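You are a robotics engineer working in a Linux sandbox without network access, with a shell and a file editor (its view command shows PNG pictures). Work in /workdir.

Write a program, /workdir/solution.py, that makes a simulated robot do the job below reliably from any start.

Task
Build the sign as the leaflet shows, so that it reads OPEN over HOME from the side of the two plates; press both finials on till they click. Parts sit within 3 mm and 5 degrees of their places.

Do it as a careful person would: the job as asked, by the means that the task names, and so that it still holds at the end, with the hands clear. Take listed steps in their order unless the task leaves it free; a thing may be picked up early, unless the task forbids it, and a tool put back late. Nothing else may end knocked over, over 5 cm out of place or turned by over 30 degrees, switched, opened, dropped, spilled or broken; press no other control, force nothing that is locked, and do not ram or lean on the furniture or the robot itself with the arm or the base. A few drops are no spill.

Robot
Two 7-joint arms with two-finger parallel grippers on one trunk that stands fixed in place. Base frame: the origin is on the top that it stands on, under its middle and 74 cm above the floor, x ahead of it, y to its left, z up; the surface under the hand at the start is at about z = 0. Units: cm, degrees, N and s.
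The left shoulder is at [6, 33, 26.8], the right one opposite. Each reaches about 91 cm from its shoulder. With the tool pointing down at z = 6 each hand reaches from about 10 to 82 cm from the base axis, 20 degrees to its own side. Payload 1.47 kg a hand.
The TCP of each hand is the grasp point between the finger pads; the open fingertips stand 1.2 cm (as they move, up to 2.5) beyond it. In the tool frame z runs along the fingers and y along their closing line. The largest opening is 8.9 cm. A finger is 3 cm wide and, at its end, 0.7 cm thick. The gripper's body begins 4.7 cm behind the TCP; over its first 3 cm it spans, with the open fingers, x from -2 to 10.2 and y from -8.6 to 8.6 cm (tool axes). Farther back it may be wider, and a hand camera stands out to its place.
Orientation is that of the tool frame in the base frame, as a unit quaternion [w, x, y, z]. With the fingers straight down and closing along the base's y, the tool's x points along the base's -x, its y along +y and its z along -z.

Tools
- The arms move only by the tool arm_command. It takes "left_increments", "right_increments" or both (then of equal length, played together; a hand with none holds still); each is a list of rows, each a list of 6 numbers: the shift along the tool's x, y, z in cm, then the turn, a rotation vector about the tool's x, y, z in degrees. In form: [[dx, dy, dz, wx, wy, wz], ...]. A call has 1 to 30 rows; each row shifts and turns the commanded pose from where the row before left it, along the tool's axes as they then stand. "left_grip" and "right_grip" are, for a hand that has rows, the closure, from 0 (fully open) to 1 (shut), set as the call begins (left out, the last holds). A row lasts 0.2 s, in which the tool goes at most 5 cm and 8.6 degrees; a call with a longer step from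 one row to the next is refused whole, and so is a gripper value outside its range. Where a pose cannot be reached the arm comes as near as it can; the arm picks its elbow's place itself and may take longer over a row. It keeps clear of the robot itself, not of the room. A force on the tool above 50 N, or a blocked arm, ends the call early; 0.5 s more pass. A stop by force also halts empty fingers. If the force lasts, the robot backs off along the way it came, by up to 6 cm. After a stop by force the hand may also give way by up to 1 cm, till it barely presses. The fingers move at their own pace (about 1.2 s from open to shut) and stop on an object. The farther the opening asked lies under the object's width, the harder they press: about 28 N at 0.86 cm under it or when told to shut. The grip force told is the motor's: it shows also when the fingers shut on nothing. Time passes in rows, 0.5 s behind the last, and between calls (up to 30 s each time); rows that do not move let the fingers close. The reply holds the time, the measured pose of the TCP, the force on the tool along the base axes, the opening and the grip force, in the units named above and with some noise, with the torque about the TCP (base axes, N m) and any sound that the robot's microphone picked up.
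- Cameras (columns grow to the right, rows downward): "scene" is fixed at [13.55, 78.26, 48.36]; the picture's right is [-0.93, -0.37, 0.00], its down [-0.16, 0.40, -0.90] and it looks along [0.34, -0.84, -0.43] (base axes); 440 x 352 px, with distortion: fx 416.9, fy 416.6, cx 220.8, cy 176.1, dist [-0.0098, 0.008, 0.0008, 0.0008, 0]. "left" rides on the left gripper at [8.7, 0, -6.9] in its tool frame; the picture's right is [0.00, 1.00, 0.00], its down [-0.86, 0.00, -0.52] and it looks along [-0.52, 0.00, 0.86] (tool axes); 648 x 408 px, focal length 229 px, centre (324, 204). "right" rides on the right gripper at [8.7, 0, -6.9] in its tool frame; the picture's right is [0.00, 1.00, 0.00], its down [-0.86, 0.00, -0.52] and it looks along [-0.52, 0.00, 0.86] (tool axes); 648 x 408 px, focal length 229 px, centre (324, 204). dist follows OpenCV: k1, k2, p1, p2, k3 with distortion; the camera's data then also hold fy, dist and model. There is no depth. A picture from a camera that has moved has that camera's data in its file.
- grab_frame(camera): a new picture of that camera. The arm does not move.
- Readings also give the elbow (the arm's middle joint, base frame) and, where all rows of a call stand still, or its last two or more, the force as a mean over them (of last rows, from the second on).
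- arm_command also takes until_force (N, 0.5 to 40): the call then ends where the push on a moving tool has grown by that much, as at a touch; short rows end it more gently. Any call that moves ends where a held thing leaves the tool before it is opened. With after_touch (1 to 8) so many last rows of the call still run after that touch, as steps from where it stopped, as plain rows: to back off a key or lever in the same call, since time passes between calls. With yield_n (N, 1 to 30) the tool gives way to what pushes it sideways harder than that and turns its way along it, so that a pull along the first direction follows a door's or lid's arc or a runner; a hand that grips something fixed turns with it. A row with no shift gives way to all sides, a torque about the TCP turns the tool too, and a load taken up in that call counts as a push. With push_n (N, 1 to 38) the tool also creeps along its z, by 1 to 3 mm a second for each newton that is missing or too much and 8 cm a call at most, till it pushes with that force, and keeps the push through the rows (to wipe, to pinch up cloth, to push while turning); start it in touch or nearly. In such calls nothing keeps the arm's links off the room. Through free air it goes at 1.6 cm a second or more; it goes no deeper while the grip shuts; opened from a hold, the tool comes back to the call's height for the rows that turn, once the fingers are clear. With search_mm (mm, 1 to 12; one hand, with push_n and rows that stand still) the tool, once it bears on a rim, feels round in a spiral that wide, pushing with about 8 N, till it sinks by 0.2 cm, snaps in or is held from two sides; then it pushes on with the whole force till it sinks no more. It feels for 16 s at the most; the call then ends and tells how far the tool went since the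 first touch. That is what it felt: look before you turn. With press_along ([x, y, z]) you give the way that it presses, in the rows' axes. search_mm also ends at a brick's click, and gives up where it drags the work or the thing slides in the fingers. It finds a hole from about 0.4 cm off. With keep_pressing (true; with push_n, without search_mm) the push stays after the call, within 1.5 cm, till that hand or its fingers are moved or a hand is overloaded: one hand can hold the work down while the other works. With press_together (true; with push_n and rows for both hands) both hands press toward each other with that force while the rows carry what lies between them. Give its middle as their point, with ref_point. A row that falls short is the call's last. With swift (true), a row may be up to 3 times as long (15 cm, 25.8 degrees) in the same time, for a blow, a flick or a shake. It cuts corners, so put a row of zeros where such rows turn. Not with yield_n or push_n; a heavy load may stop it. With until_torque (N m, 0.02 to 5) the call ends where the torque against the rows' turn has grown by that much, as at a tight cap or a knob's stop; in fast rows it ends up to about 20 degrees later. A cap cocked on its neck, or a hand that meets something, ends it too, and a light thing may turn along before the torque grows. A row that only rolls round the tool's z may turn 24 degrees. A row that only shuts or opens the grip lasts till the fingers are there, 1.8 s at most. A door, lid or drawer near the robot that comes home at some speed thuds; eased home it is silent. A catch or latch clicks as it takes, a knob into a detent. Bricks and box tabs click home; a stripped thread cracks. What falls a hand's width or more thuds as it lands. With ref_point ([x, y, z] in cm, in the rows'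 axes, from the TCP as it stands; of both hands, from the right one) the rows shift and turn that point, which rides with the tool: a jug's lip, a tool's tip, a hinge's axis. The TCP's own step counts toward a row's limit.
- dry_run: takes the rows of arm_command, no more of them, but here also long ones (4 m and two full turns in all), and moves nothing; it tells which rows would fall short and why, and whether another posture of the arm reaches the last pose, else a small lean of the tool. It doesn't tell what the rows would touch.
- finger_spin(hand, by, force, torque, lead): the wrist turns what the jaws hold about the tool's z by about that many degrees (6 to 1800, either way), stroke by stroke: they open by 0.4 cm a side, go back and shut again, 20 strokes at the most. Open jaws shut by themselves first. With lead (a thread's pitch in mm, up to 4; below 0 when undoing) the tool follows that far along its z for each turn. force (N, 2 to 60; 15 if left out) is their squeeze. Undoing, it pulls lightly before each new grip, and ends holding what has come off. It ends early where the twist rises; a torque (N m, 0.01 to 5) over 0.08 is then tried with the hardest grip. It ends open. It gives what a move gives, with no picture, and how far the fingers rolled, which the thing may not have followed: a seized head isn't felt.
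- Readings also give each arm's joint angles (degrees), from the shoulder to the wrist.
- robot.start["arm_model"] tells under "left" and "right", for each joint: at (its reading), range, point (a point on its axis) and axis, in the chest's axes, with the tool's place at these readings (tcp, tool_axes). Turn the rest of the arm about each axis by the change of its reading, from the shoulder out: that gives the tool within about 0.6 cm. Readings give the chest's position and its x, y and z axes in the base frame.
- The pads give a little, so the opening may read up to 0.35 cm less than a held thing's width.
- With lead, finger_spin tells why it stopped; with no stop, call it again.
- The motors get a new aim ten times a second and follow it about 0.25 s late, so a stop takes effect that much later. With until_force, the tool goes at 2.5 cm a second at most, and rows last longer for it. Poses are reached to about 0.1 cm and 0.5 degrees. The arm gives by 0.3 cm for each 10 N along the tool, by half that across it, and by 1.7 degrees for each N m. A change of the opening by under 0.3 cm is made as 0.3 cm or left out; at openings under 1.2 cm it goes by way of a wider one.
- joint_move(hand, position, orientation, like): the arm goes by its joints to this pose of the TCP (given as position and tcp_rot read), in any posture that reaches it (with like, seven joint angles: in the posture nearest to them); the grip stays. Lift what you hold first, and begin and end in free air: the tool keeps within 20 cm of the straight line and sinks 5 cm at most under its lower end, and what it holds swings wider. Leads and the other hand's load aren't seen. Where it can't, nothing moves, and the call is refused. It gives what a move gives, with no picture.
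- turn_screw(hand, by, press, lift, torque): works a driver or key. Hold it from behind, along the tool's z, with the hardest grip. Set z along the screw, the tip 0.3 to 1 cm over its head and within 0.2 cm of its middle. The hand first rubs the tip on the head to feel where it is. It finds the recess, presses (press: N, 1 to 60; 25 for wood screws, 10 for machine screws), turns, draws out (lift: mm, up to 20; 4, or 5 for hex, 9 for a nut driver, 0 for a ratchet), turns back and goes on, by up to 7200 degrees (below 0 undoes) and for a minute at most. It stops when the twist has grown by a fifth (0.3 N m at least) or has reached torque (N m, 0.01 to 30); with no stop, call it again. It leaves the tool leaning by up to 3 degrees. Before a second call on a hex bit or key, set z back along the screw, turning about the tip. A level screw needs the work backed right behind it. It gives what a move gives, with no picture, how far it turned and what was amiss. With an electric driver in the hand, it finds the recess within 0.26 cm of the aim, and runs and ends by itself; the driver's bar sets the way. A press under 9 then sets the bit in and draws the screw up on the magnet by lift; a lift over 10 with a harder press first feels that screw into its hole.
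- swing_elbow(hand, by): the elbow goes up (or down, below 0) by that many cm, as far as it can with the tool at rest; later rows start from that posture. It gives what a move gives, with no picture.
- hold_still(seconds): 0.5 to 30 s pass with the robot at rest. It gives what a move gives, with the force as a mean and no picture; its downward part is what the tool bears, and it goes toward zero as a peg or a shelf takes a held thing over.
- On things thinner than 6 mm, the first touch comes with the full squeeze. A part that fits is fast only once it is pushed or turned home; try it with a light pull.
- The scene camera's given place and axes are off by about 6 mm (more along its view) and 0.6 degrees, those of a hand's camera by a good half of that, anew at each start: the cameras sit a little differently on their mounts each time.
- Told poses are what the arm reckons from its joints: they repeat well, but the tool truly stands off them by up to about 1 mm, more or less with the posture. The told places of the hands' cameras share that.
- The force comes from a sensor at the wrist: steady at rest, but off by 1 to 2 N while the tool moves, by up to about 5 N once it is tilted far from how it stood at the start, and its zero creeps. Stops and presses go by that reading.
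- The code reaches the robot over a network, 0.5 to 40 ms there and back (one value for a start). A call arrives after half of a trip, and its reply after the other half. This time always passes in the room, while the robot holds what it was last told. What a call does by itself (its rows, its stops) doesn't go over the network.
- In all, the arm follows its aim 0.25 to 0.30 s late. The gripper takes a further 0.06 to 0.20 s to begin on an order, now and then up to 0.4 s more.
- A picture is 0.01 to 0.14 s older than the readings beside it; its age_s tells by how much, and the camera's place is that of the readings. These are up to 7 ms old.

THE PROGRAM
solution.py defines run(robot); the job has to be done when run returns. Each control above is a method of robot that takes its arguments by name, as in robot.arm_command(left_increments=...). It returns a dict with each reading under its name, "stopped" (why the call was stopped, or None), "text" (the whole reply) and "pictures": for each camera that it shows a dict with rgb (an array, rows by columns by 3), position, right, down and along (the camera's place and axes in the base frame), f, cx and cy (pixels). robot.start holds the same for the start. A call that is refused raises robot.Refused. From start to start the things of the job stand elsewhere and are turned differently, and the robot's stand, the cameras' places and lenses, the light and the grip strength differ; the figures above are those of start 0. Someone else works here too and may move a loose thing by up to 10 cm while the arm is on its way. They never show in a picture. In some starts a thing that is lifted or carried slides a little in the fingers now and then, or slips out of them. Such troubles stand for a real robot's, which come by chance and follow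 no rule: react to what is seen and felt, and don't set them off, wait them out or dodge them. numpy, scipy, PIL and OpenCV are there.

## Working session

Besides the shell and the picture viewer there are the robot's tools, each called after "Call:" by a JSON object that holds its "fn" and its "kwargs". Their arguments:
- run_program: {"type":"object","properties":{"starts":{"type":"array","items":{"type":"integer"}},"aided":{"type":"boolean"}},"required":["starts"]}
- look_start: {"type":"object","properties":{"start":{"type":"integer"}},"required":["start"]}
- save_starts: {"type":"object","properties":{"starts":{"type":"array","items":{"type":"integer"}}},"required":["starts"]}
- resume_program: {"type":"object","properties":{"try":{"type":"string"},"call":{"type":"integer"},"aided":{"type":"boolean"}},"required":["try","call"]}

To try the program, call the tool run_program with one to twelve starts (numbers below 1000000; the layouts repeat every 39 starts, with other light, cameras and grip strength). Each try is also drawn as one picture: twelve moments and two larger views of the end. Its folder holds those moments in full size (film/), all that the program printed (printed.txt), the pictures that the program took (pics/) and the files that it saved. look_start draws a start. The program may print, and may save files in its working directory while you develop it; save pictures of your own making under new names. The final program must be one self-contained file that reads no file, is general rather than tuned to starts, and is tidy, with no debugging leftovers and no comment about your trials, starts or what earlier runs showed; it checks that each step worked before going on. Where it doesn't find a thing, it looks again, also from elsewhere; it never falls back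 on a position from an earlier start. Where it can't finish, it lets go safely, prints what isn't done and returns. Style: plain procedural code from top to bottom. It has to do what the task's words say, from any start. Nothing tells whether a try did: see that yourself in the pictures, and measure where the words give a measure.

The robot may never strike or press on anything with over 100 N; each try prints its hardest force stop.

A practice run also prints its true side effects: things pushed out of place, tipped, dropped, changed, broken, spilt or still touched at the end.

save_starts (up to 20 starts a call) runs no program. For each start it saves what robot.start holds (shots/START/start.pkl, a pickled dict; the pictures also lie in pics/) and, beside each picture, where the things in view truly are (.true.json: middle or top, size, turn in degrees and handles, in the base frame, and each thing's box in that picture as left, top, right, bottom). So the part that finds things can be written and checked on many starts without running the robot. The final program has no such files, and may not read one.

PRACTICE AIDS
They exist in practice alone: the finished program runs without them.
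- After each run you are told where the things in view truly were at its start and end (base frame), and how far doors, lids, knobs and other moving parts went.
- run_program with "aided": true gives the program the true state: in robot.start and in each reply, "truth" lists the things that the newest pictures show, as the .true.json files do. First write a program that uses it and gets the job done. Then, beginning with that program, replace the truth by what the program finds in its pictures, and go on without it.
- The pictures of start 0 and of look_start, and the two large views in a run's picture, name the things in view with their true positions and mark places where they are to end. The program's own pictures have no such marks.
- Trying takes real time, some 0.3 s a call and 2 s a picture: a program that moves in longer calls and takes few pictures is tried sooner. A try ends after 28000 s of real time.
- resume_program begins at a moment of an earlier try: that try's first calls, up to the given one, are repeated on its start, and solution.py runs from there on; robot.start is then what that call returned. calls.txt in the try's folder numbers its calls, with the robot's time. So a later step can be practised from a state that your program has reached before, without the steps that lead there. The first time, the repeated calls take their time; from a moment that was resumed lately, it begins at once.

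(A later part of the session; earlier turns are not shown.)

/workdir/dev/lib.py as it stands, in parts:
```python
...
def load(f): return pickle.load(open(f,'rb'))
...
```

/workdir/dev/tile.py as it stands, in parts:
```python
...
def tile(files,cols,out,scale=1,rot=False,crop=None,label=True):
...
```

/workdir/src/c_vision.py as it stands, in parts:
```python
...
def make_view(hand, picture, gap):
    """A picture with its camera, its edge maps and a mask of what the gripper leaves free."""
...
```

Call:
{"fn": "run_program", "kwargs": {"starts": [0,3,5,7,19,20,21,22,23,24,29,30], "aided": true}}

```text
start 0: the program ran to its end; ended at 32 s after 26 calls; force stops 0; side effects: none; picture: runs/010_start0/film.png
truly, at the start (base frame, cm): sign plinth middle [38.2, -3.4, 1.5], turned -90.0 degrees; letter rail middle [16.0, -2.5, 1.1], turned 70.0 degrees; block letter middle [64.5, 31.0, 3.4], turned -32.0 degrees; block letter middle [49.1, 15.0, 3.4], turned 109.0 degrees; block letter middle [43.0, 31.4, 3.4], turned 48.0 degrees; block letter middle [40.7, 22.1, 3.4], turned 58.0 degrees; block letter middle [12.1, 19.1, 3.4], turned 26.0 degrees; block letter middle [54.2, 34.1, 3.4], turned 34.0 degrees; block letter middle [19.9, 25.8, 3.4], turned -89.0 degrees; block letter middle [48.8, 4.6, 3.4], turned -7.0 degrees; sign post middle [39.2, -30.0, 0.9], turned 108.0 degrees; sign post middle [46.0, -31.6, 0.9], turned 101.0 degrees; day plate middle [33.5, -33.0, 1.8], turned -90.0 degrees; time plate middle [27.5, -38.6, 1.8], turned -177.0 degrees; ball finial middle [58.6, -30.6, 1.3], turned 13.0 degrees; ball finial middle [21.4, -28.3, 1.3], turned 132.0 degrees
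truly, at the end (base frame, cm): sign plinth middle [38.2, -3.4, 1.5], turned -90.0 degrees; letter rail middle [16.0, -2.5, 1.1], turned 70.0 degrees; block letter middle [64.5, 31.0, 3.4], turned -32.0 degrees; block letter middle [49.1, 15.0, 3.4], turned 109.0 degrees; block letter middle [43.0, 31.4, 3.4], turned 48.0 degrees; block letter middle [40.7, 22.1, 3.4], turned 58.0 degrees; block letter middle [12.1, 19.1, 3.4], turned 26.0 degrees; block letter middle [54.2, 34.1, 3.4], turned 34.0 degrees; block letter middle [19.9, 25.8, 3.4], turned -89.0 degrees; block letter middle [48.8, 4.6, 3.4], turned -7.0 degrees; sign post middle [39.2, -30.0, 0.9], turned 108.0 degrees; sign post middle [46.0, -31.6, 0.9], turned 101.0 degrees; day plate middle [33.5, -33.0, 1.8], turned -90.0 degrees; time plate middle [27.5, -38.6, 1.8], turned -177.0 degrees; ball finial middle [58.6, -30.6, 1.3], turned 13.0 degrees; ball finial middle [21.4, -28.3, 1.3], turned 132.0 degrees

start 3: the program ran to its end; ended at 35 s after 26 calls; force stops 0; side effects: none; picture: runs/010_start3/film.png
truly, at the start (base frame, cm): sign plinth middle [31.7, 1.1, 1.5], turned -89.0 degrees; letter rail middle [16.4, -3.8, 1.1], turned 105.0 degrees; block letter middle [14.0, 24.2, 3.4], turned 106.0 degrees; block letter middle [20.8, 20.7, 3.4], turned -82.0 degrees; block letter middle [47.9, 40.7, 3.4], turned 109.0 degrees; block letter middle [44.4, 12.8, 3.4], turned -19.0 degrees; block letter middle [26.4, 27.0, 3.4], turned -57.0 degrees; block letter middle [46.7, 28.9, 3.4], turned 167.0 degrees; block letter middle [24.2, 41.0, 3.4], turned 23.0 degrees; block letter middle [40.4, 34.6, 3.4], turned 100.0 degrees; sign post middle [31.8, -28.2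, 0.9], turned 78.0 degrees; sign post middle [40.0, -26.7, 0.9], turned 82.0 degrees; day plate middle [52.1, -31.7, 1.8], turned -143.0 degrees; time plate middle [45.2, 0.9, 1.8], turned 126.0 degrees; ball finial middle [47.0, -22.6, 1.3], turned -178.0 degrees; ball finial middle [21.4, -24.2, 1.3], turned -34.0 degrees
truly, at the end (base frame, cm): sign plinth middle [31.7, 1.1, 1.5], turned -89.0 degrees; letter rail middle [16.4, -3.8, 1.1], turned 105.0 degrees; block letter middle [14.0, 24.2, 3.4], turned 106.0 degrees; block letter middle [20.8, 20.7, 3.4], turned -82.0 degrees; block letter middle [47.9, 40.7, 3.4], turned 109.0 degrees; block letter middle [44.4, 12.8, 3.4], turned -19.0 degrees; block letter middle [26.4, 27.0, 3.4], turned -57.0 degrees; block letter middle [46.7, 28.9, 3.4], turned 167.0 degrees; block letter middle [24.2, 41.0, 3.4], turned 23.0 degrees; block letter middle [40.4, 34.6, 3.4], turned 100.0 degrees; sign post middle [31.8, -28.2, 0.9], turned 78.0 degrees; sign post middle [40.0, -26.7, 0.9], turned 82.0 degrees; day plate middle [52.1, -31.7, 1.8], turned -143.0 degrees; time plate middle [45.2, 0.9, 1.8], turned 126.0 degrees; ball finial middle [47.0, -22.6, 1.3], turned -178.0 degrees; ball finial middle [21.4, -24.2, 1.3], turned -34.0 degrees

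start 5: the program ran to its end; ended at 34 s after 25 calls; force stops 0; side effects: none; picture: runs/010_start5/film.png
truly, at the start (base frame, cm): sign plinth middle [33.7, -2.2, 1.5], turned -94.0 degrees; letter rail middle [46.3, -10.2, 1.1], turned -92.0 degrees; block letter middle [44.5, 13.9, 3.4], turned -102.0 degrees; block letter middle [54.8, 31.1, 3.4], turned -67.0 degrees; block letter middle [39.1, 22.3, 3.4], turned 142.0 degrees; block letter middle [20.2, 18.5, 3.4], turned -105.0 degrees; block letter middle [7.7, 5.1, 3.4], turned 113.0 degrees; block letter middle [18.1, 5.3, 3.4], turned -176.0 degrees; block letter middle [34.1, 32.7, 3.4], turned 105.0 degrees; block letter middle [20.5, 27.2, 3.4], turned 17.0 degrees; sign post middle [26.8, -34.0, 0.9], turned 99.0 degrees; sign post middle [33.0, -33.7, 0.9], turned 86.0 degrees; day plate middle [8.9, -18.9, 1.8], turned 85.0 degrees; time plate middle [21.5, -9.5, 1.8], turned -44.0 degrees; ball finial middle [47.2, -39.0, 1.3], turned -18.0 degrees; ball finial middle [49.2, -32.8, 1.3], turned -135.0 degrees
truly, at the end (base frame, cm): sign plinth middle [33.7, -2.2, 1.5], turned -94.0 degrees; letter rail middle [46.3, -10.2, 1.1], turned -92.0 degrees; block letter middle [44.5, 13.9, 3.4], turned -102.0 degrees; block letter middle [54.8, 31.1, 3.4], turned -67.0 degrees; block letter middle [39.1, 22.3, 3.4], turned 142.0 degrees; block letter middle [20.2, 18.5, 3.4], turned -105.0 degrees; block letter middle [7.7, 5.1, 3.4], turned 113.0 degrees; block letter middle [18.1, 5.3, 3.4], turned -176.0 degrees; block letter middle [34.1, 32.7, 3.4], turned 105.0 degrees; block letter middle [20.5, 27.2, 3.4], turned 17.0 degrees; sign post middle [26.8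, -34.0, 0.9], turned 99.0 degrees; sign post middle [33.0, -33.7, 0.9], turned 86.0 degrees; day plate middle [8.9, -18.9, 1.8], turned 85.0 degrees; time plate middle [21.5, -9.5, 1.8], turned -44.0 degrees; ball finial middle [47.2, -39.0, 1.3], turned -18.0 degrees; ball finial middle [49.2, -32.8, 1.3], turned -135.0 degrees
fail right [79. 36.  0. 62. -0. 82. 99.]

start 7: the program ran to its end; ended at 34 s after 26 calls; force stops 0; side effects: none; picture: runs/010_start7/film.png
truly, at the start (base frame, cm): sign plinth middle [39.9, -11.1, 1.5], turned -92.0 degrees; letter rail middle [21.3, -9.1, 1.1], turned -90.0 degrees; block letter middle [29.9, 17.2, 3.4], turned 0.0 degrees; block letter middle [38.5, 19.1, 3.4], turned -32.0 degrees; block letter middle [27.1, 11.0, 3.4], turned 139.0 degrees; block letter middle [51.3, 11.3, 3.4], turned -92.0 degrees; block letter middle [26.6, 26.5, 3.4], turned 75.0 degrees; block letter middle [46.7, 21.7, 3.4], turned -71.0 degrees; block letter middle [67.3, 15.2, 3.4], turned -160.0 degrees; sign post middle [40.0, -38.5, 0.9], turned 90.0 degrees; sign post middle [47.3, -38.3, 0.9], turned 79.0 degrees; day plate middle [34.4, -37.0, 1.8], turned 96.0 degrees; time plate middle [19.1, -40.3, 1.8], turned -169.0 degrees; ball finial middle [57.1, -37.4, 1.3], turned -112.0 degrees; ball finial middle [50.6, -21.6, 1.3], turned 106.0 degrees; sign leaflet middle [64.4, -10.9, 13.3], turned -88.0 degrees
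truly, at the end (base frame, cm): sign plinth middle [39.9, -11.1, 1.5], turned -92.0 degrees; letter rail middle [21.3, -9.1, 1.1], turned -90.0 degrees; block letter middle [29.9, 17.2, 3.4], turned 0.0 degrees; block letter middle [38.5, 19.1, 3.4], turned -32.0 degrees; block letter middle [27.1, 11.0, 3.4], turned 139.0 degrees; block letter middle [51.3, 11.3, 3.4], turned -92.0 degrees; block letter middle [26.6, 26.5, 3.4], turned 75.0 degrees; block letter middle [46.7, 21.7, 3.4], turned -71.0 degrees; block letter middle [8.4, 7.7, 3.4], turned 101.0 degrees; sign post middle [40.0, -38.5, 0.9], turned 90.0 degrees; sign post middle [47.3, -38.3, 0.9], turned 79.0 degrees; day plate middle [34.4, -37.0, 1.8], turned 96.0 degrees; time plate middle [19.1, -40.3, 1.8], turned -169.0 degrees; ball finial middle [57.1, -37.4, 1.3], turned -112.0 degrees; ball finial middle [50.6, -21.6, 1.3], turned 106.0 degrees; round bulb middle [31.0, 40.5, 3.8], turned -90.0 degrees

start 19: the program ran to its end; ended at 37 s after 28 calls; force stops 0; side effects: none; picture: runs/010_start19/film.png
truly, at the start (base frame, cm): sign plinth middle [36.9, -25.3, 1.5], turned -93.0 degrees; letter rail middle [20.9, -27.7, 1.1], turned 84.0 degrees; block letter middle [27.7, 2.0, 3.4], turned 119.0 degrees; block letter middle [34.7, -1.1, 3.4], turned -164.0 degrees; block letter middle [14.2, 16.6, 3.4], turned -179.0 degrees; block letter middle [10.4, 11.4, 3.4], turned 31.0 degrees; block letter middle [40.9, 20.7, 3.4], turned 4.0 degrees; block letter middle [48.1, 4.3, 3.4], turned -169.0 degrees; block letter middle [10.2, -6.2, 3.4], turned 127.0 degrees; block letter middle [18.1, -6.1, 3.4], turned -169.0 degrees; sign post middle [42.2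, -53.1, 0.9], turned 90.0 degrees; sign post middle [50.1, -51.5, 0.9], turned 97.0 degrees; day plate middle [32.4, -49.4, 1.8], turned -143.0 degrees; ball finial middle [50.6, -41.0, 1.3], turned 112.0 degrees; ball finial middle [48.5, -30.6, 1.3], turned -120.0 degrees; sign leaflet middle [64.6, -20.1, 13.3], turned -89.0 degrees
truly, at the end (base frame, cm): sign plinth middle [36.9, -25.3, 1.5], turned -93.0 degrees; letter rail middle [20.9, -27.7, 1.1], turned 84.0 degrees; block letter middle [27.7, 2.0, 3.4], turned 119.0 degrees; block letter middle [34.7, -1.1, 3.4], turned -164.0 degrees; block letter middle [14.2, 16.6, 3.4], turned -179.0 degrees; block letter middle [10.4, 11.4, 3.4], turned 31.0 degrees; block letter middle [40.9, 20.7, 3.4], turned 4.0 degrees; block letter middle [48.1, 4.3, 3.4], turned -169.0 degrees; block letter middle [10.2, -6.2, 3.4], turned 127.0 degrees; block letter middle [18.1, -6.1, 3.4], turned -169.0 degrees; sign post middle [42.2, -53.1, 0.9], turned 90.0 degrees; sign post middle [50.1, -51.5, 0.9], turned 97.0 degrees; day plate middle [32.4, -49.4, 1.8], turned -143.0 degrees; time plate middle [8.9, -44.5, 1.8], turned 41.0 degrees; ball finial middle [50.6, -41.0, 1.3], turned 112.0 degrees; ball finial middle [48.5, -30.6, 1.3], turned -120.0 degrees

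start 20: the program ran to its end; ended at 37 s after 28 calls; force stops 0; side effects: none; picture: runs/010_start20/film.png
truly, at the start (base frame, cm): sign plinth middle [39.8, -33.3, 1.5], turned -88.0 degrees; letter rail middle [19.7, -31.7, 1.1], turned -73.0 degrees; block letter middle [50.7, -25.9, 3.4], turned -137.0 degrees; block letter middle [27.1, -11.0, 3.4], turned 108.0 degrees; block letter middle [28.8, 8.7, 3.4], turned -163.0 degrees; block letter middle [45.0, -10.3, 3.4], turned 86.0 degrees; block letter middle [38.7, -10.0, 3.4], turned 102.0 degrees; block letter middle [13.1, -11.5, 3.4], turned -139.0 degrees; block letter middle [60.3, -1.1, 3.4], turned 45.0 degrees; block letter middle [36.0, 1.7, 3.4], turned -2.0 degrees; sign post middle [51.0, -56.6, 0.9], turned 84.0 degrees; sign post middle [44.5, -64.3, 0.9], turned 80.0 degrees; day plate middle [8.0, -59.6, 1.8], turned 26.0 degrees; time plate middle [29.9, -56.8, 1.8], turned -122.0 degrees; ball finial middle [51.2, -33.9, 1.3], turned 162.0 degrees; ball finial middle [23.2, -60.1, 1.3], turned -173.0 degrees
truly, at the end (base frame, cm): sign plinth middle [39.8, -33.3, 1.5], turned -88.0 degrees; letter rail middle [19.7, -31.7, 1.1], turned -73.0 degrees; block letter middle [50.7, -25.9, 3.4], turned -137.0 degrees; block letter middle [27.1, -11.0, 3.4], turned 108.0 degrees; block letter middle [28.8, 8.7, 3.4], turned -163.0 degrees; block letter middle [45.0, -10.3, 3.4], turned 86.0 degrees; block letter middle [38.7, -10.0, 3.4], turned 102.0 degrees; block letter middle [13.1, -11.5, 3.4], turned -139.0 degrees; block letter middle [60.3, -1.1, 3.4], turned 45.0 degrees; block letter middle [36.0, 1.7, 3.4], turned -2.0 degrees; sign post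 middle [51.0, -56.6, 0.9], turned 84.0 degrees; sign post middle [44.5, -64.3, 0.9], turned 80.0 degrees; day plate middle [8.0, -59.6, 1.8], turned 26.0 degrees; time plate middle [29.9, -56.8, 1.8], turned -122.0 degrees; ball finial middle [51.2, -33.9, 1.3], turned 162.0 degrees; ball finial middle [23.2, -60.1, 1.3], turned -173.0 degrees

start 21: the program ran to its end; ended at 36 s after 28 calls; force stops 0; side effects: none; picture: runs/010_start21/film.png
truly, at the start (base frame, cm): sign plinth middle [39.0, -43.0, 1.5], turned -90.0 degrees; letter rail middle [16.3, -58.3, 1.1], turned 94.0 degrees; block letter middle [50.4, -19.2, 3.4], turned 12.0 degrees; block letter middle [38.6, -21.7, 3.4], turned 4.0 degrees; block letter middle [11.4, -3.0, 3.4], turned -78.0 degrees; block letter middle [26.3, -16.7, 3.4], turned -145.0 degrees; block letter middle [12.0, -19.7, 3.4], turned 62.0 degrees; block letter middle [18.8, -9.3, 3.4], turned -57.0 degrees; block letter middle [60.8, -14.7, 3.4], turned -127.0 degrees; block letter middle [43.7, -12.6, 3.4], turned 164.0 degrees; sign post middle [40.6, -70.5, 0.9], turned 94.0 degrees; sign post middle [49.1, -73.2, 0.9], turned 91.0 degrees; day plate middle [27.3, -52.7, 1.8], turned -117.0 degrees; time plate middle [22.5, -70.4, 1.8], turned -74.0 degrees; ball finial middle [28.0, -69.0, 1.3], turned 27.0 degrees; ball finial middle [48.9, -44.9, 1.3], turned 55.0 degrees
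truly, at the end (base frame, cm): sign plinth middle [39.0, -43.0, 1.5], turned -90.0 degrees; letter rail middle [16.3, -58.3, 1.1], turned 94.0 degrees; block letter middle [50.4, -19.2, 3.4], turned 12.0 degrees; block letter middle [38.6, -21.7, 3.4], turned 4.0 degrees; block letter middle [11.4, -3.0, 3.4], turned -78.0 degrees; block letter middle [26.3, -16.7, 3.4], turned -145.0 degrees; block letter middle [12.0, -19.7, 3.4], turned 62.0 degrees; block letter middle [18.8, -9.3, 3.4], turned -57.0 degrees; block letter middle [60.8, -14.7, 3.4], turned -127.0 degrees; block letter middle [43.7, -12.6, 3.4], turned 164.0 degrees; sign post middle [40.6, -70.5, 0.9], turned 94.0 degrees; sign post middle [49.1, -73.2, 0.9], turned 91.0 degrees; day plate middle [27.3, -52.7, 1.8], turned -117.0 degrees; time plate middle [22.5, -70.4, 1.8], turned -74.0 degrees; ball finial middle [28.0, -69.0, 1.3], turned 27.0 degrees; ball finial middle [48.9, -44.9, 1.3], turned 55.0 degrees

start 22: the program ran to its end; ended at 36 s after 28 calls; force stops 0; side effects: none; picture: runs/010_start22/film.png
truly, at the start (base frame, cm): sign plinth middle [29.9, -41.3, 1.5], turned -90.0 degrees; letter rail middle [17.0, -40.0, 1.1], turned -99.0 degrees; block letter middle [28.5, -10.0, 3.4], turned 55.0 degrees; block letter middle [39.6, -4.0, 3.4], turned -84.0 degrees; block letter middle [40.7, -18.5, 3.4], turned -95.0 degrees; block letter middle [3.2, -7.7, 3.4], turned 163.0 degrees; block letter middle [20.9, -16.7, 3.4], turned 154.0 degrees; block letter middle [17.2, -9.7, 3.4], turned 70.0 degrees; block letter middle [2.6, -48.3, 3.4], turned -162.0 degrees; block letter middle [33.0, -16.5, 3.4], turned -132.0 degrees; sign post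 middle [41.4, -73.9, 0.9], turned 101.0 degrees; sign post middle [25.8, -72.2, 0.9], turned 65.0 degrees; day plate middle [6.9, -65.6, 1.8], turned 118.0 degrees; time plate middle [41.0, -60.3, 1.8], turned -125.0 degrees; ball finial middle [15.2, -77.9, 1.3], turned -122.0 degrees; ball finial middle [41.0, -53.2, 1.3], turned 58.0 degrees
truly, at the end (base frame, cm): sign plinth middle [29.9, -41.3, 1.5], turned -90.0 degrees; letter rail middle [17.0, -40.0, 1.1], turned -99.0 degrees; block letter middle [28.5, -10.0, 3.4], turned 55.0 degrees; block letter middle [39.6, -4.0, 3.4], turned -84.0 degrees; block letter middle [40.7, -18.5, 3.4], turned -95.0 degrees; block letter middle [3.2, -7.7, 3.4], turned 163.0 degrees; block letter middle [20.9, -16.7, 3.4], turned 154.0 degrees; block letter middle [17.2, -9.7, 3.4], turned 70.0 degrees; block letter middle [2.6, -48.3, 3.4], turned -162.0 degrees; block letter middle [33.0, -16.5, 3.4], turned -132.0 degrees; sign post middle [41.4, -73.9, 0.9], turned 101.0 degrees; sign post middle [25.8, -72.2, 0.9], turned 65.0 degrees; day plate middle [6.9, -65.6, 1.8], turned 118.0 degrees; time plate middle [41.0, -60.3, 1.8], turned -125.0 degrees; ball finial middle [15.2, -77.9, 1.3], turned -122.0 degrees; ball finial middle [41.0, -53.2, 1.3], turned 58.0 degrees

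start 23: the program ran to its end; ended at 33 s after 26 calls; force stops 0; side effects: none; picture: runs/010_start23/film.png
truly, at the start (base frame, cm): sign plinth middle [35.8, 2.5, 1.5], turned -89.0 degrees; letter rail middle [25.3, 5.9, 1.1], turned -88.0 degrees; block letter middle [45.8, 16.4, 3.4], turned -74.0 degrees; block letter middle [41.0, 27.9, 3.4], turned -115.0 degrees; block letter middle [18.6, 12.9, 3.4], turned 26.0 degrees; block letter middle [1.1, 24.1, 3.4], turned -162.0 degrees; block letter middle [49.3, 25.4, 3.4], turned -63.0 degrees; block letter middle [42.2, 38.5, 3.4], turned -113.0 degrees; block letter middle [9.6, 0.3, 3.4], turned 154.0 degrees; block letter middle [31.7, 36.2, 3.4], turned -40.0 degrees; sign post middle [24.7, -23.9, 0.9], turned 63.0 degrees; sign post middle [45.3, -24.5, 0.9], turned 87.0 degrees; day plate middle [17.3, -26.8, 1.8], turned -97.0 degrees; time plate middle [15.2, -11.1, 1.8], turned -28.0 degrees; ball finial middle [37.0, -22.6, 1.3], turned 72.0 degrees; ball finial middle [53.1, -29.0, 1.3], turned 179.0 degrees
truly, at the end (base frame, cm): sign plinth middle [35.8, 2.5, 1.5], turned -89.0 degrees; letter rail middle [25.3, 5.9, 1.1], turned -88.0 degrees; block letter middle [45.8, 16.4, 3.4], turned -74.0 degrees; block letter middle [41.0, 27.9, 3.4], turned -115.0 degrees; block letter middle [18.6, 12.9, 3.4], turned 26.0 degrees; block letter middle [1.1, 24.1, 3.4], turned -162.0 degrees; block letter middle [49.3, 25.4, 3.4], turned -63.0 degrees; block letter middle [42.2, 38.5, 3.4], turned -113.0 degrees; block letter middle [9.6, 0.3, 3.4], turned 154.0 degrees; block letter middle [31.7, 36.2, 3.4], turned -40.0 degrees; sign post middle [24.7,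 -23.9, 0.9], turned 63.0 degrees; sign post middle [45.3, -24.5, 0.9], turned 87.0 degrees; day plate middle [17.3, -26.8, 1.8], turned -97.0 degrees; time plate middle [15.2, -11.1, 1.8], turned -28.0 degrees; ball finial middle [53.1, -29.0, 1.3], turned 179.0 degrees; lamp leg middle [41.0, 52.5, 0.8], turned -90.0 degrees

start 24: the program ran to its end; ended at 34 s after 26 calls; force stops 0; side effects: none; picture: runs/010_start24/film.png
truly, at the start (base frame, cm): sign plinth middle [35.8, 3.1, 1.5], turned -89.0 degrees; letter rail middle [22.2, 0.5, 1.1], turned -93.0 degrees; block letter middle [14.0, 48.9, 3.4], turned 13.0 degrees; block letter middle [6.8, 16.9, 3.4], turned 57.0 degrees; block letter middle [49.0, 37.2, 3.4], turned -80.0 degrees; block letter middle [36.8, 24.8, 3.4], turned -173.0 degrees; block letter middle [38.1, 35.7, 3.4], turned -68.0 degrees; block letter middle [24.0, 20.8, 3.4], turned 31.0 degrees; block letter middle [20.1, 31.8, 3.4], turned -92.0 degrees; block letter middle [15.9, 23.6, 3.4], turned 125.0 degrees; sign post middle [24.0, -25.2, 0.9], turned 108.0 degrees; sign post middle [35.9, -25.1, 0.9], turned 109.0 degrees; day plate middle [61.8, -26.3, 1.8], turned 46.0 degrees; time plate middle [13.8, 8.3, 1.8], turned -174.0 degrees; ball finial middle [48.2, -30.0, 1.3], turned -77.0 degrees; ball finial middle [44.0, -20.1, 1.3], turned 153.0 degrees
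truly, at the end (base frame, cm): sign plinth middle [35.8, 3.1, 1.5], turned -89.0 degrees; letter rail middle [22.2, 0.5, 1.1], turned -93.0 degrees; block letter middle [14.0, 48.9, 3.4], turned 13.0 degrees; block letter middle [6.8, 16.9, 3.4], turned 57.0 degrees; block letter middle [49.0, 37.2, 3.4], turned -80.0 degrees; block letter middle [36.8, 24.8, 3.4], turned -173.0 degrees; block letter middle [38.1, 35.7, 3.4], turned -68.0 degrees; block letter middle [24.0, 20.8, 3.4], turned 31.0 degrees; block letter middle [20.1, 31.8, 3.4], turned -92.0 degrees; block letter middle [15.9, 23.6, 3.4], turned 125.0 degrees; sign post middle [24.0, -25.2, 0.9], turned 108.0 degrees; sign post middle [35.9, -25.1, 0.9], turned 109.0 degrees; day plate middle [61.8, -26.3, 1.8], turned 46.0 degrees; time plate middle [13.8, 8.3, 1.8], turned -174.0 degrees; ball finial middle [48.2, -30.0, 1.3], turned -77.0 degrees; ball finial middle [44.0, -20.1, 1.3], turned 153.0 degrees

start 29: the program ran to its end; ended at 33 s after 26 calls; force stops 0; side effects: none; picture: runs/010_start29/film.png
truly, at the start (base frame, cm): sign plinth middle [37.5, 3.5, 1.5], turned 89.0 degrees; letter rail middle [25.9, -6.3, 1.1], turned -85.0 degrees; block letter middle [43.5, 31.0, 3.4], turned -38.0 degrees; block letter middle [28.8, 36.6, 3.4], turned -164.0 degrees; block letter middle [36.5, 33.5, 3.4], turned 83.0 degrees; block letter middle [58.7, 31.2, 3.4], turned -91.0 degrees; block letter middle [51.3, 12.3, 3.4], turned -75.0 degrees; block letter middle [29.4, 28.5, 3.4], turned -56.0 degrees; block letter middle [22.8, 36.9, 3.4], turned -86.0 degrees; block letter middle [49.1, 2.2, 3.4], turned -117.0 degrees; sign post middle [38.9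, -23.1, 0.9], turned 98.0 degrees; sign post middle [45.5, -26.1, 0.9], turned 74.0 degrees; day plate middle [54.6, -36.9, 1.8], turned -74.0 degrees; ball finial middle [58.4, -25.1, 1.3], turned 130.0 degrees; ball finial middle [47.6, -9.5, 1.3], turned 161.0 degrees; sign leaflet middle [64.9, 2.0, 13.3], turned -90.0 degrees
truly, at the end (base frame, cm): sign plinth middle [37.5, 3.5, 1.5], turned 89.0 degrees; letter rail middle [25.9, -6.3, 1.1], turned -85.0 degrees; block letter middle [43.5, 31.0, 3.4], turned -38.0 degrees; block letter middle [28.8, 36.6, 3.4], turned -164.0 degrees; block letter middle [36.5, 33.5, 3.4], turned 83.0 degrees; block letter middle [58.7, 31.2, 3.4], turned -91.0 degrees; block letter middle [51.3, 12.3, 3.4], turned -75.0 degrees; block letter middle [29.4, 28.5, 3.4], turned -56.0 degrees; block letter middle [22.8, 36.9, 3.4], turned -86.0 degrees; block letter middle [49.1, 2.2, 3.4], turned -117.0 degrees; sign post middle [38.9, -23.1, 0.9], turned 98.0 degrees; sign post middle [45.5, -26.1, 0.9], turned 74.0 degrees; day plate middle [54.6, -36.9, 1.8], turned -74.0 degrees; time plate middle [18.0, -13.2, 1.8], turned -60.0 degrees; ball finial middle [58.4, -25.1, 1.3], turned 130.0 degrees; ball finial middle [47.6, -9.5, 1.3], turned 161.0 degrees

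start 30: the program ran to its end; ended at 33 s after 26 calls; force stops 0; side effects: none; picture: runs/010_start30/film.png
truly, at the start (base frame, cm): sign plinth middle [42.3, -5.6, 1.5], turned 97.0 degrees; letter rail middle [24.9, -18.9, 1.1], turned 90.0 degrees; block letter middle [18.8, 7.7, 3.4], turned 96.0 degrees; block letter middle [34.2, 20.7, 3.4], turned 139.0 degrees; block letter middle [58.1, 18.9, 3.4], turned -83.0 degrees; block letter middle [53.8, 21.2, 3.4], turned -84.0 degrees; block letter middle [4.9, 20.6, 3.4], turned -172.0 degrees; block letter middle [34.7, 29.2, 3.4], turned -32.0 degrees; block letter middle [24.9, 5.3, 3.4], turned 39.0 degrees; block letter middle [29.5, 15.0, 3.4], turned -173.0 degrees; sign post middle [33.6, -43.7, 0.9], turned 83.0 degrees; sign post middle [47.0, -42.3, 0.9], turned 68.0 degrees; day plate middle [34.2, -32.5, 1.8], turned -164.0 degrees; time plate middle [18.6, -14.7, 1.8], turned -65.0 degrees; ball finial middle [65.1, -42.1, 1.3], turned 176.0 degrees; ball finial middle [48.4, -28.9, 1.3], turned 157.0 degrees
truly, at the end (base frame, cm): sign plinth middle [42.3, -5.6, 1.5], turned 97.0 degrees; letter rail middle [24.9, -18.9, 1.1], turned 90.0 degrees; block letter middle [18.8, 7.7, 3.4], turned 96.0 degrees; block letter middle [34.2, 20.7, 3.4], turned 139.0 degrees; block letter middle [58.1, 18.9, 3.4], turned -83.0 degrees; block letter middle [53.8, 21.2, 3.4], turned -84.0 degrees; block letter middle [4.9, 20.6, 3.4], turned -172.0 degrees; block letter middle [34.7, 29.2, 3.4], turned -32.0 degrees; block letter middle [24.9, 5.3, 3.4], turned 39.0 degrees; block letter middle [29.5, 15.0, 3.4], turned -173.0 degrees; sign post middle [33.6,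 -43.7, 0.9], turned 83.0 degrees; sign post middle [47.0, -42.3, 0.9], turned 68.0 degrees; day plate middle [34.2, -32.5, 1.8], turned -164.0 degrees; time plate middle [18.6, -14.7, 1.8], turned -65.0 degrees; ball finial middle [65.1, -42.1, 1.3], turned 176.0 degrees; ball finial middle [48.4, -28.9, 1.3], turned 157.0 degrees
```

```bash
cd /workdir; ls runs/010_start0; cat > dev/sv.py <<'E'
from lib import *
def views_of(s,run='010'):
    V=[]
    for f in sorted(glob.glob(f'/workdir/runs/{run}_start{s}/s??.pkl')):
        p=load(f); V.append(make_view(p['hand'],p,8.88))
    return V
if __name__=='__main__':
    V=views_of(int(sys.argv[1]))
    tile([v['rgb'][:,:,::-1] for v in V],3,'/workdir/view/m.png')
E
cd dev; python sv.py 21; cat tile.py
```

```text
calls.txt
film
film.png
pics
printed.txt
s00.pkl
s01.pkl
s02.pkl
s03.pkl
s04.pkl
s05.pkl
s06.pkl
s07.pkl
s08.pkl
s09.pkl
s10.pkl
s11.pkl
solution.py
truth.pkl
truth2.pkl
import cv2,sys,numpy as np
def tile(files,cols,out,scale=1,rot=False,crop=None,label=True):
    ims=[]
    for f in files:
        im=cv2.imread(f) if isinstance(f,str) else f
        if crop: im=im[crop[1]:crop[3],crop[0]:crop[2]]
        if rot: im=im[::-1,::-1]
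        im=cv2.resize(im,None,fx=scale,fy=scale,interpolation=cv2.INTER_CUBIC if scale>1 else cv2.INTER_AREA)
        if label and isinstance(f,str): cv2.putText(im,f.split('/')[-1][:-4],(3,14),0,0.5,(0,0,255),1)
        ims.append(im)
    H=max(i.shape[0] for i in ims);W=max(i.shape[1] for i in ims)
    ims=[np.pad(i,((0,H-i.shape[0]),(0,W-i.shape[1]),(0,0))) for i in ims]
    while len(ims)%cols: ims.append(np.zeros_like(ims[0]))
    cv2.imwrite(out,np.vstack([np.hstack(ims[i:i+cols]) for i in range(0,len(ims),cols)]))
```

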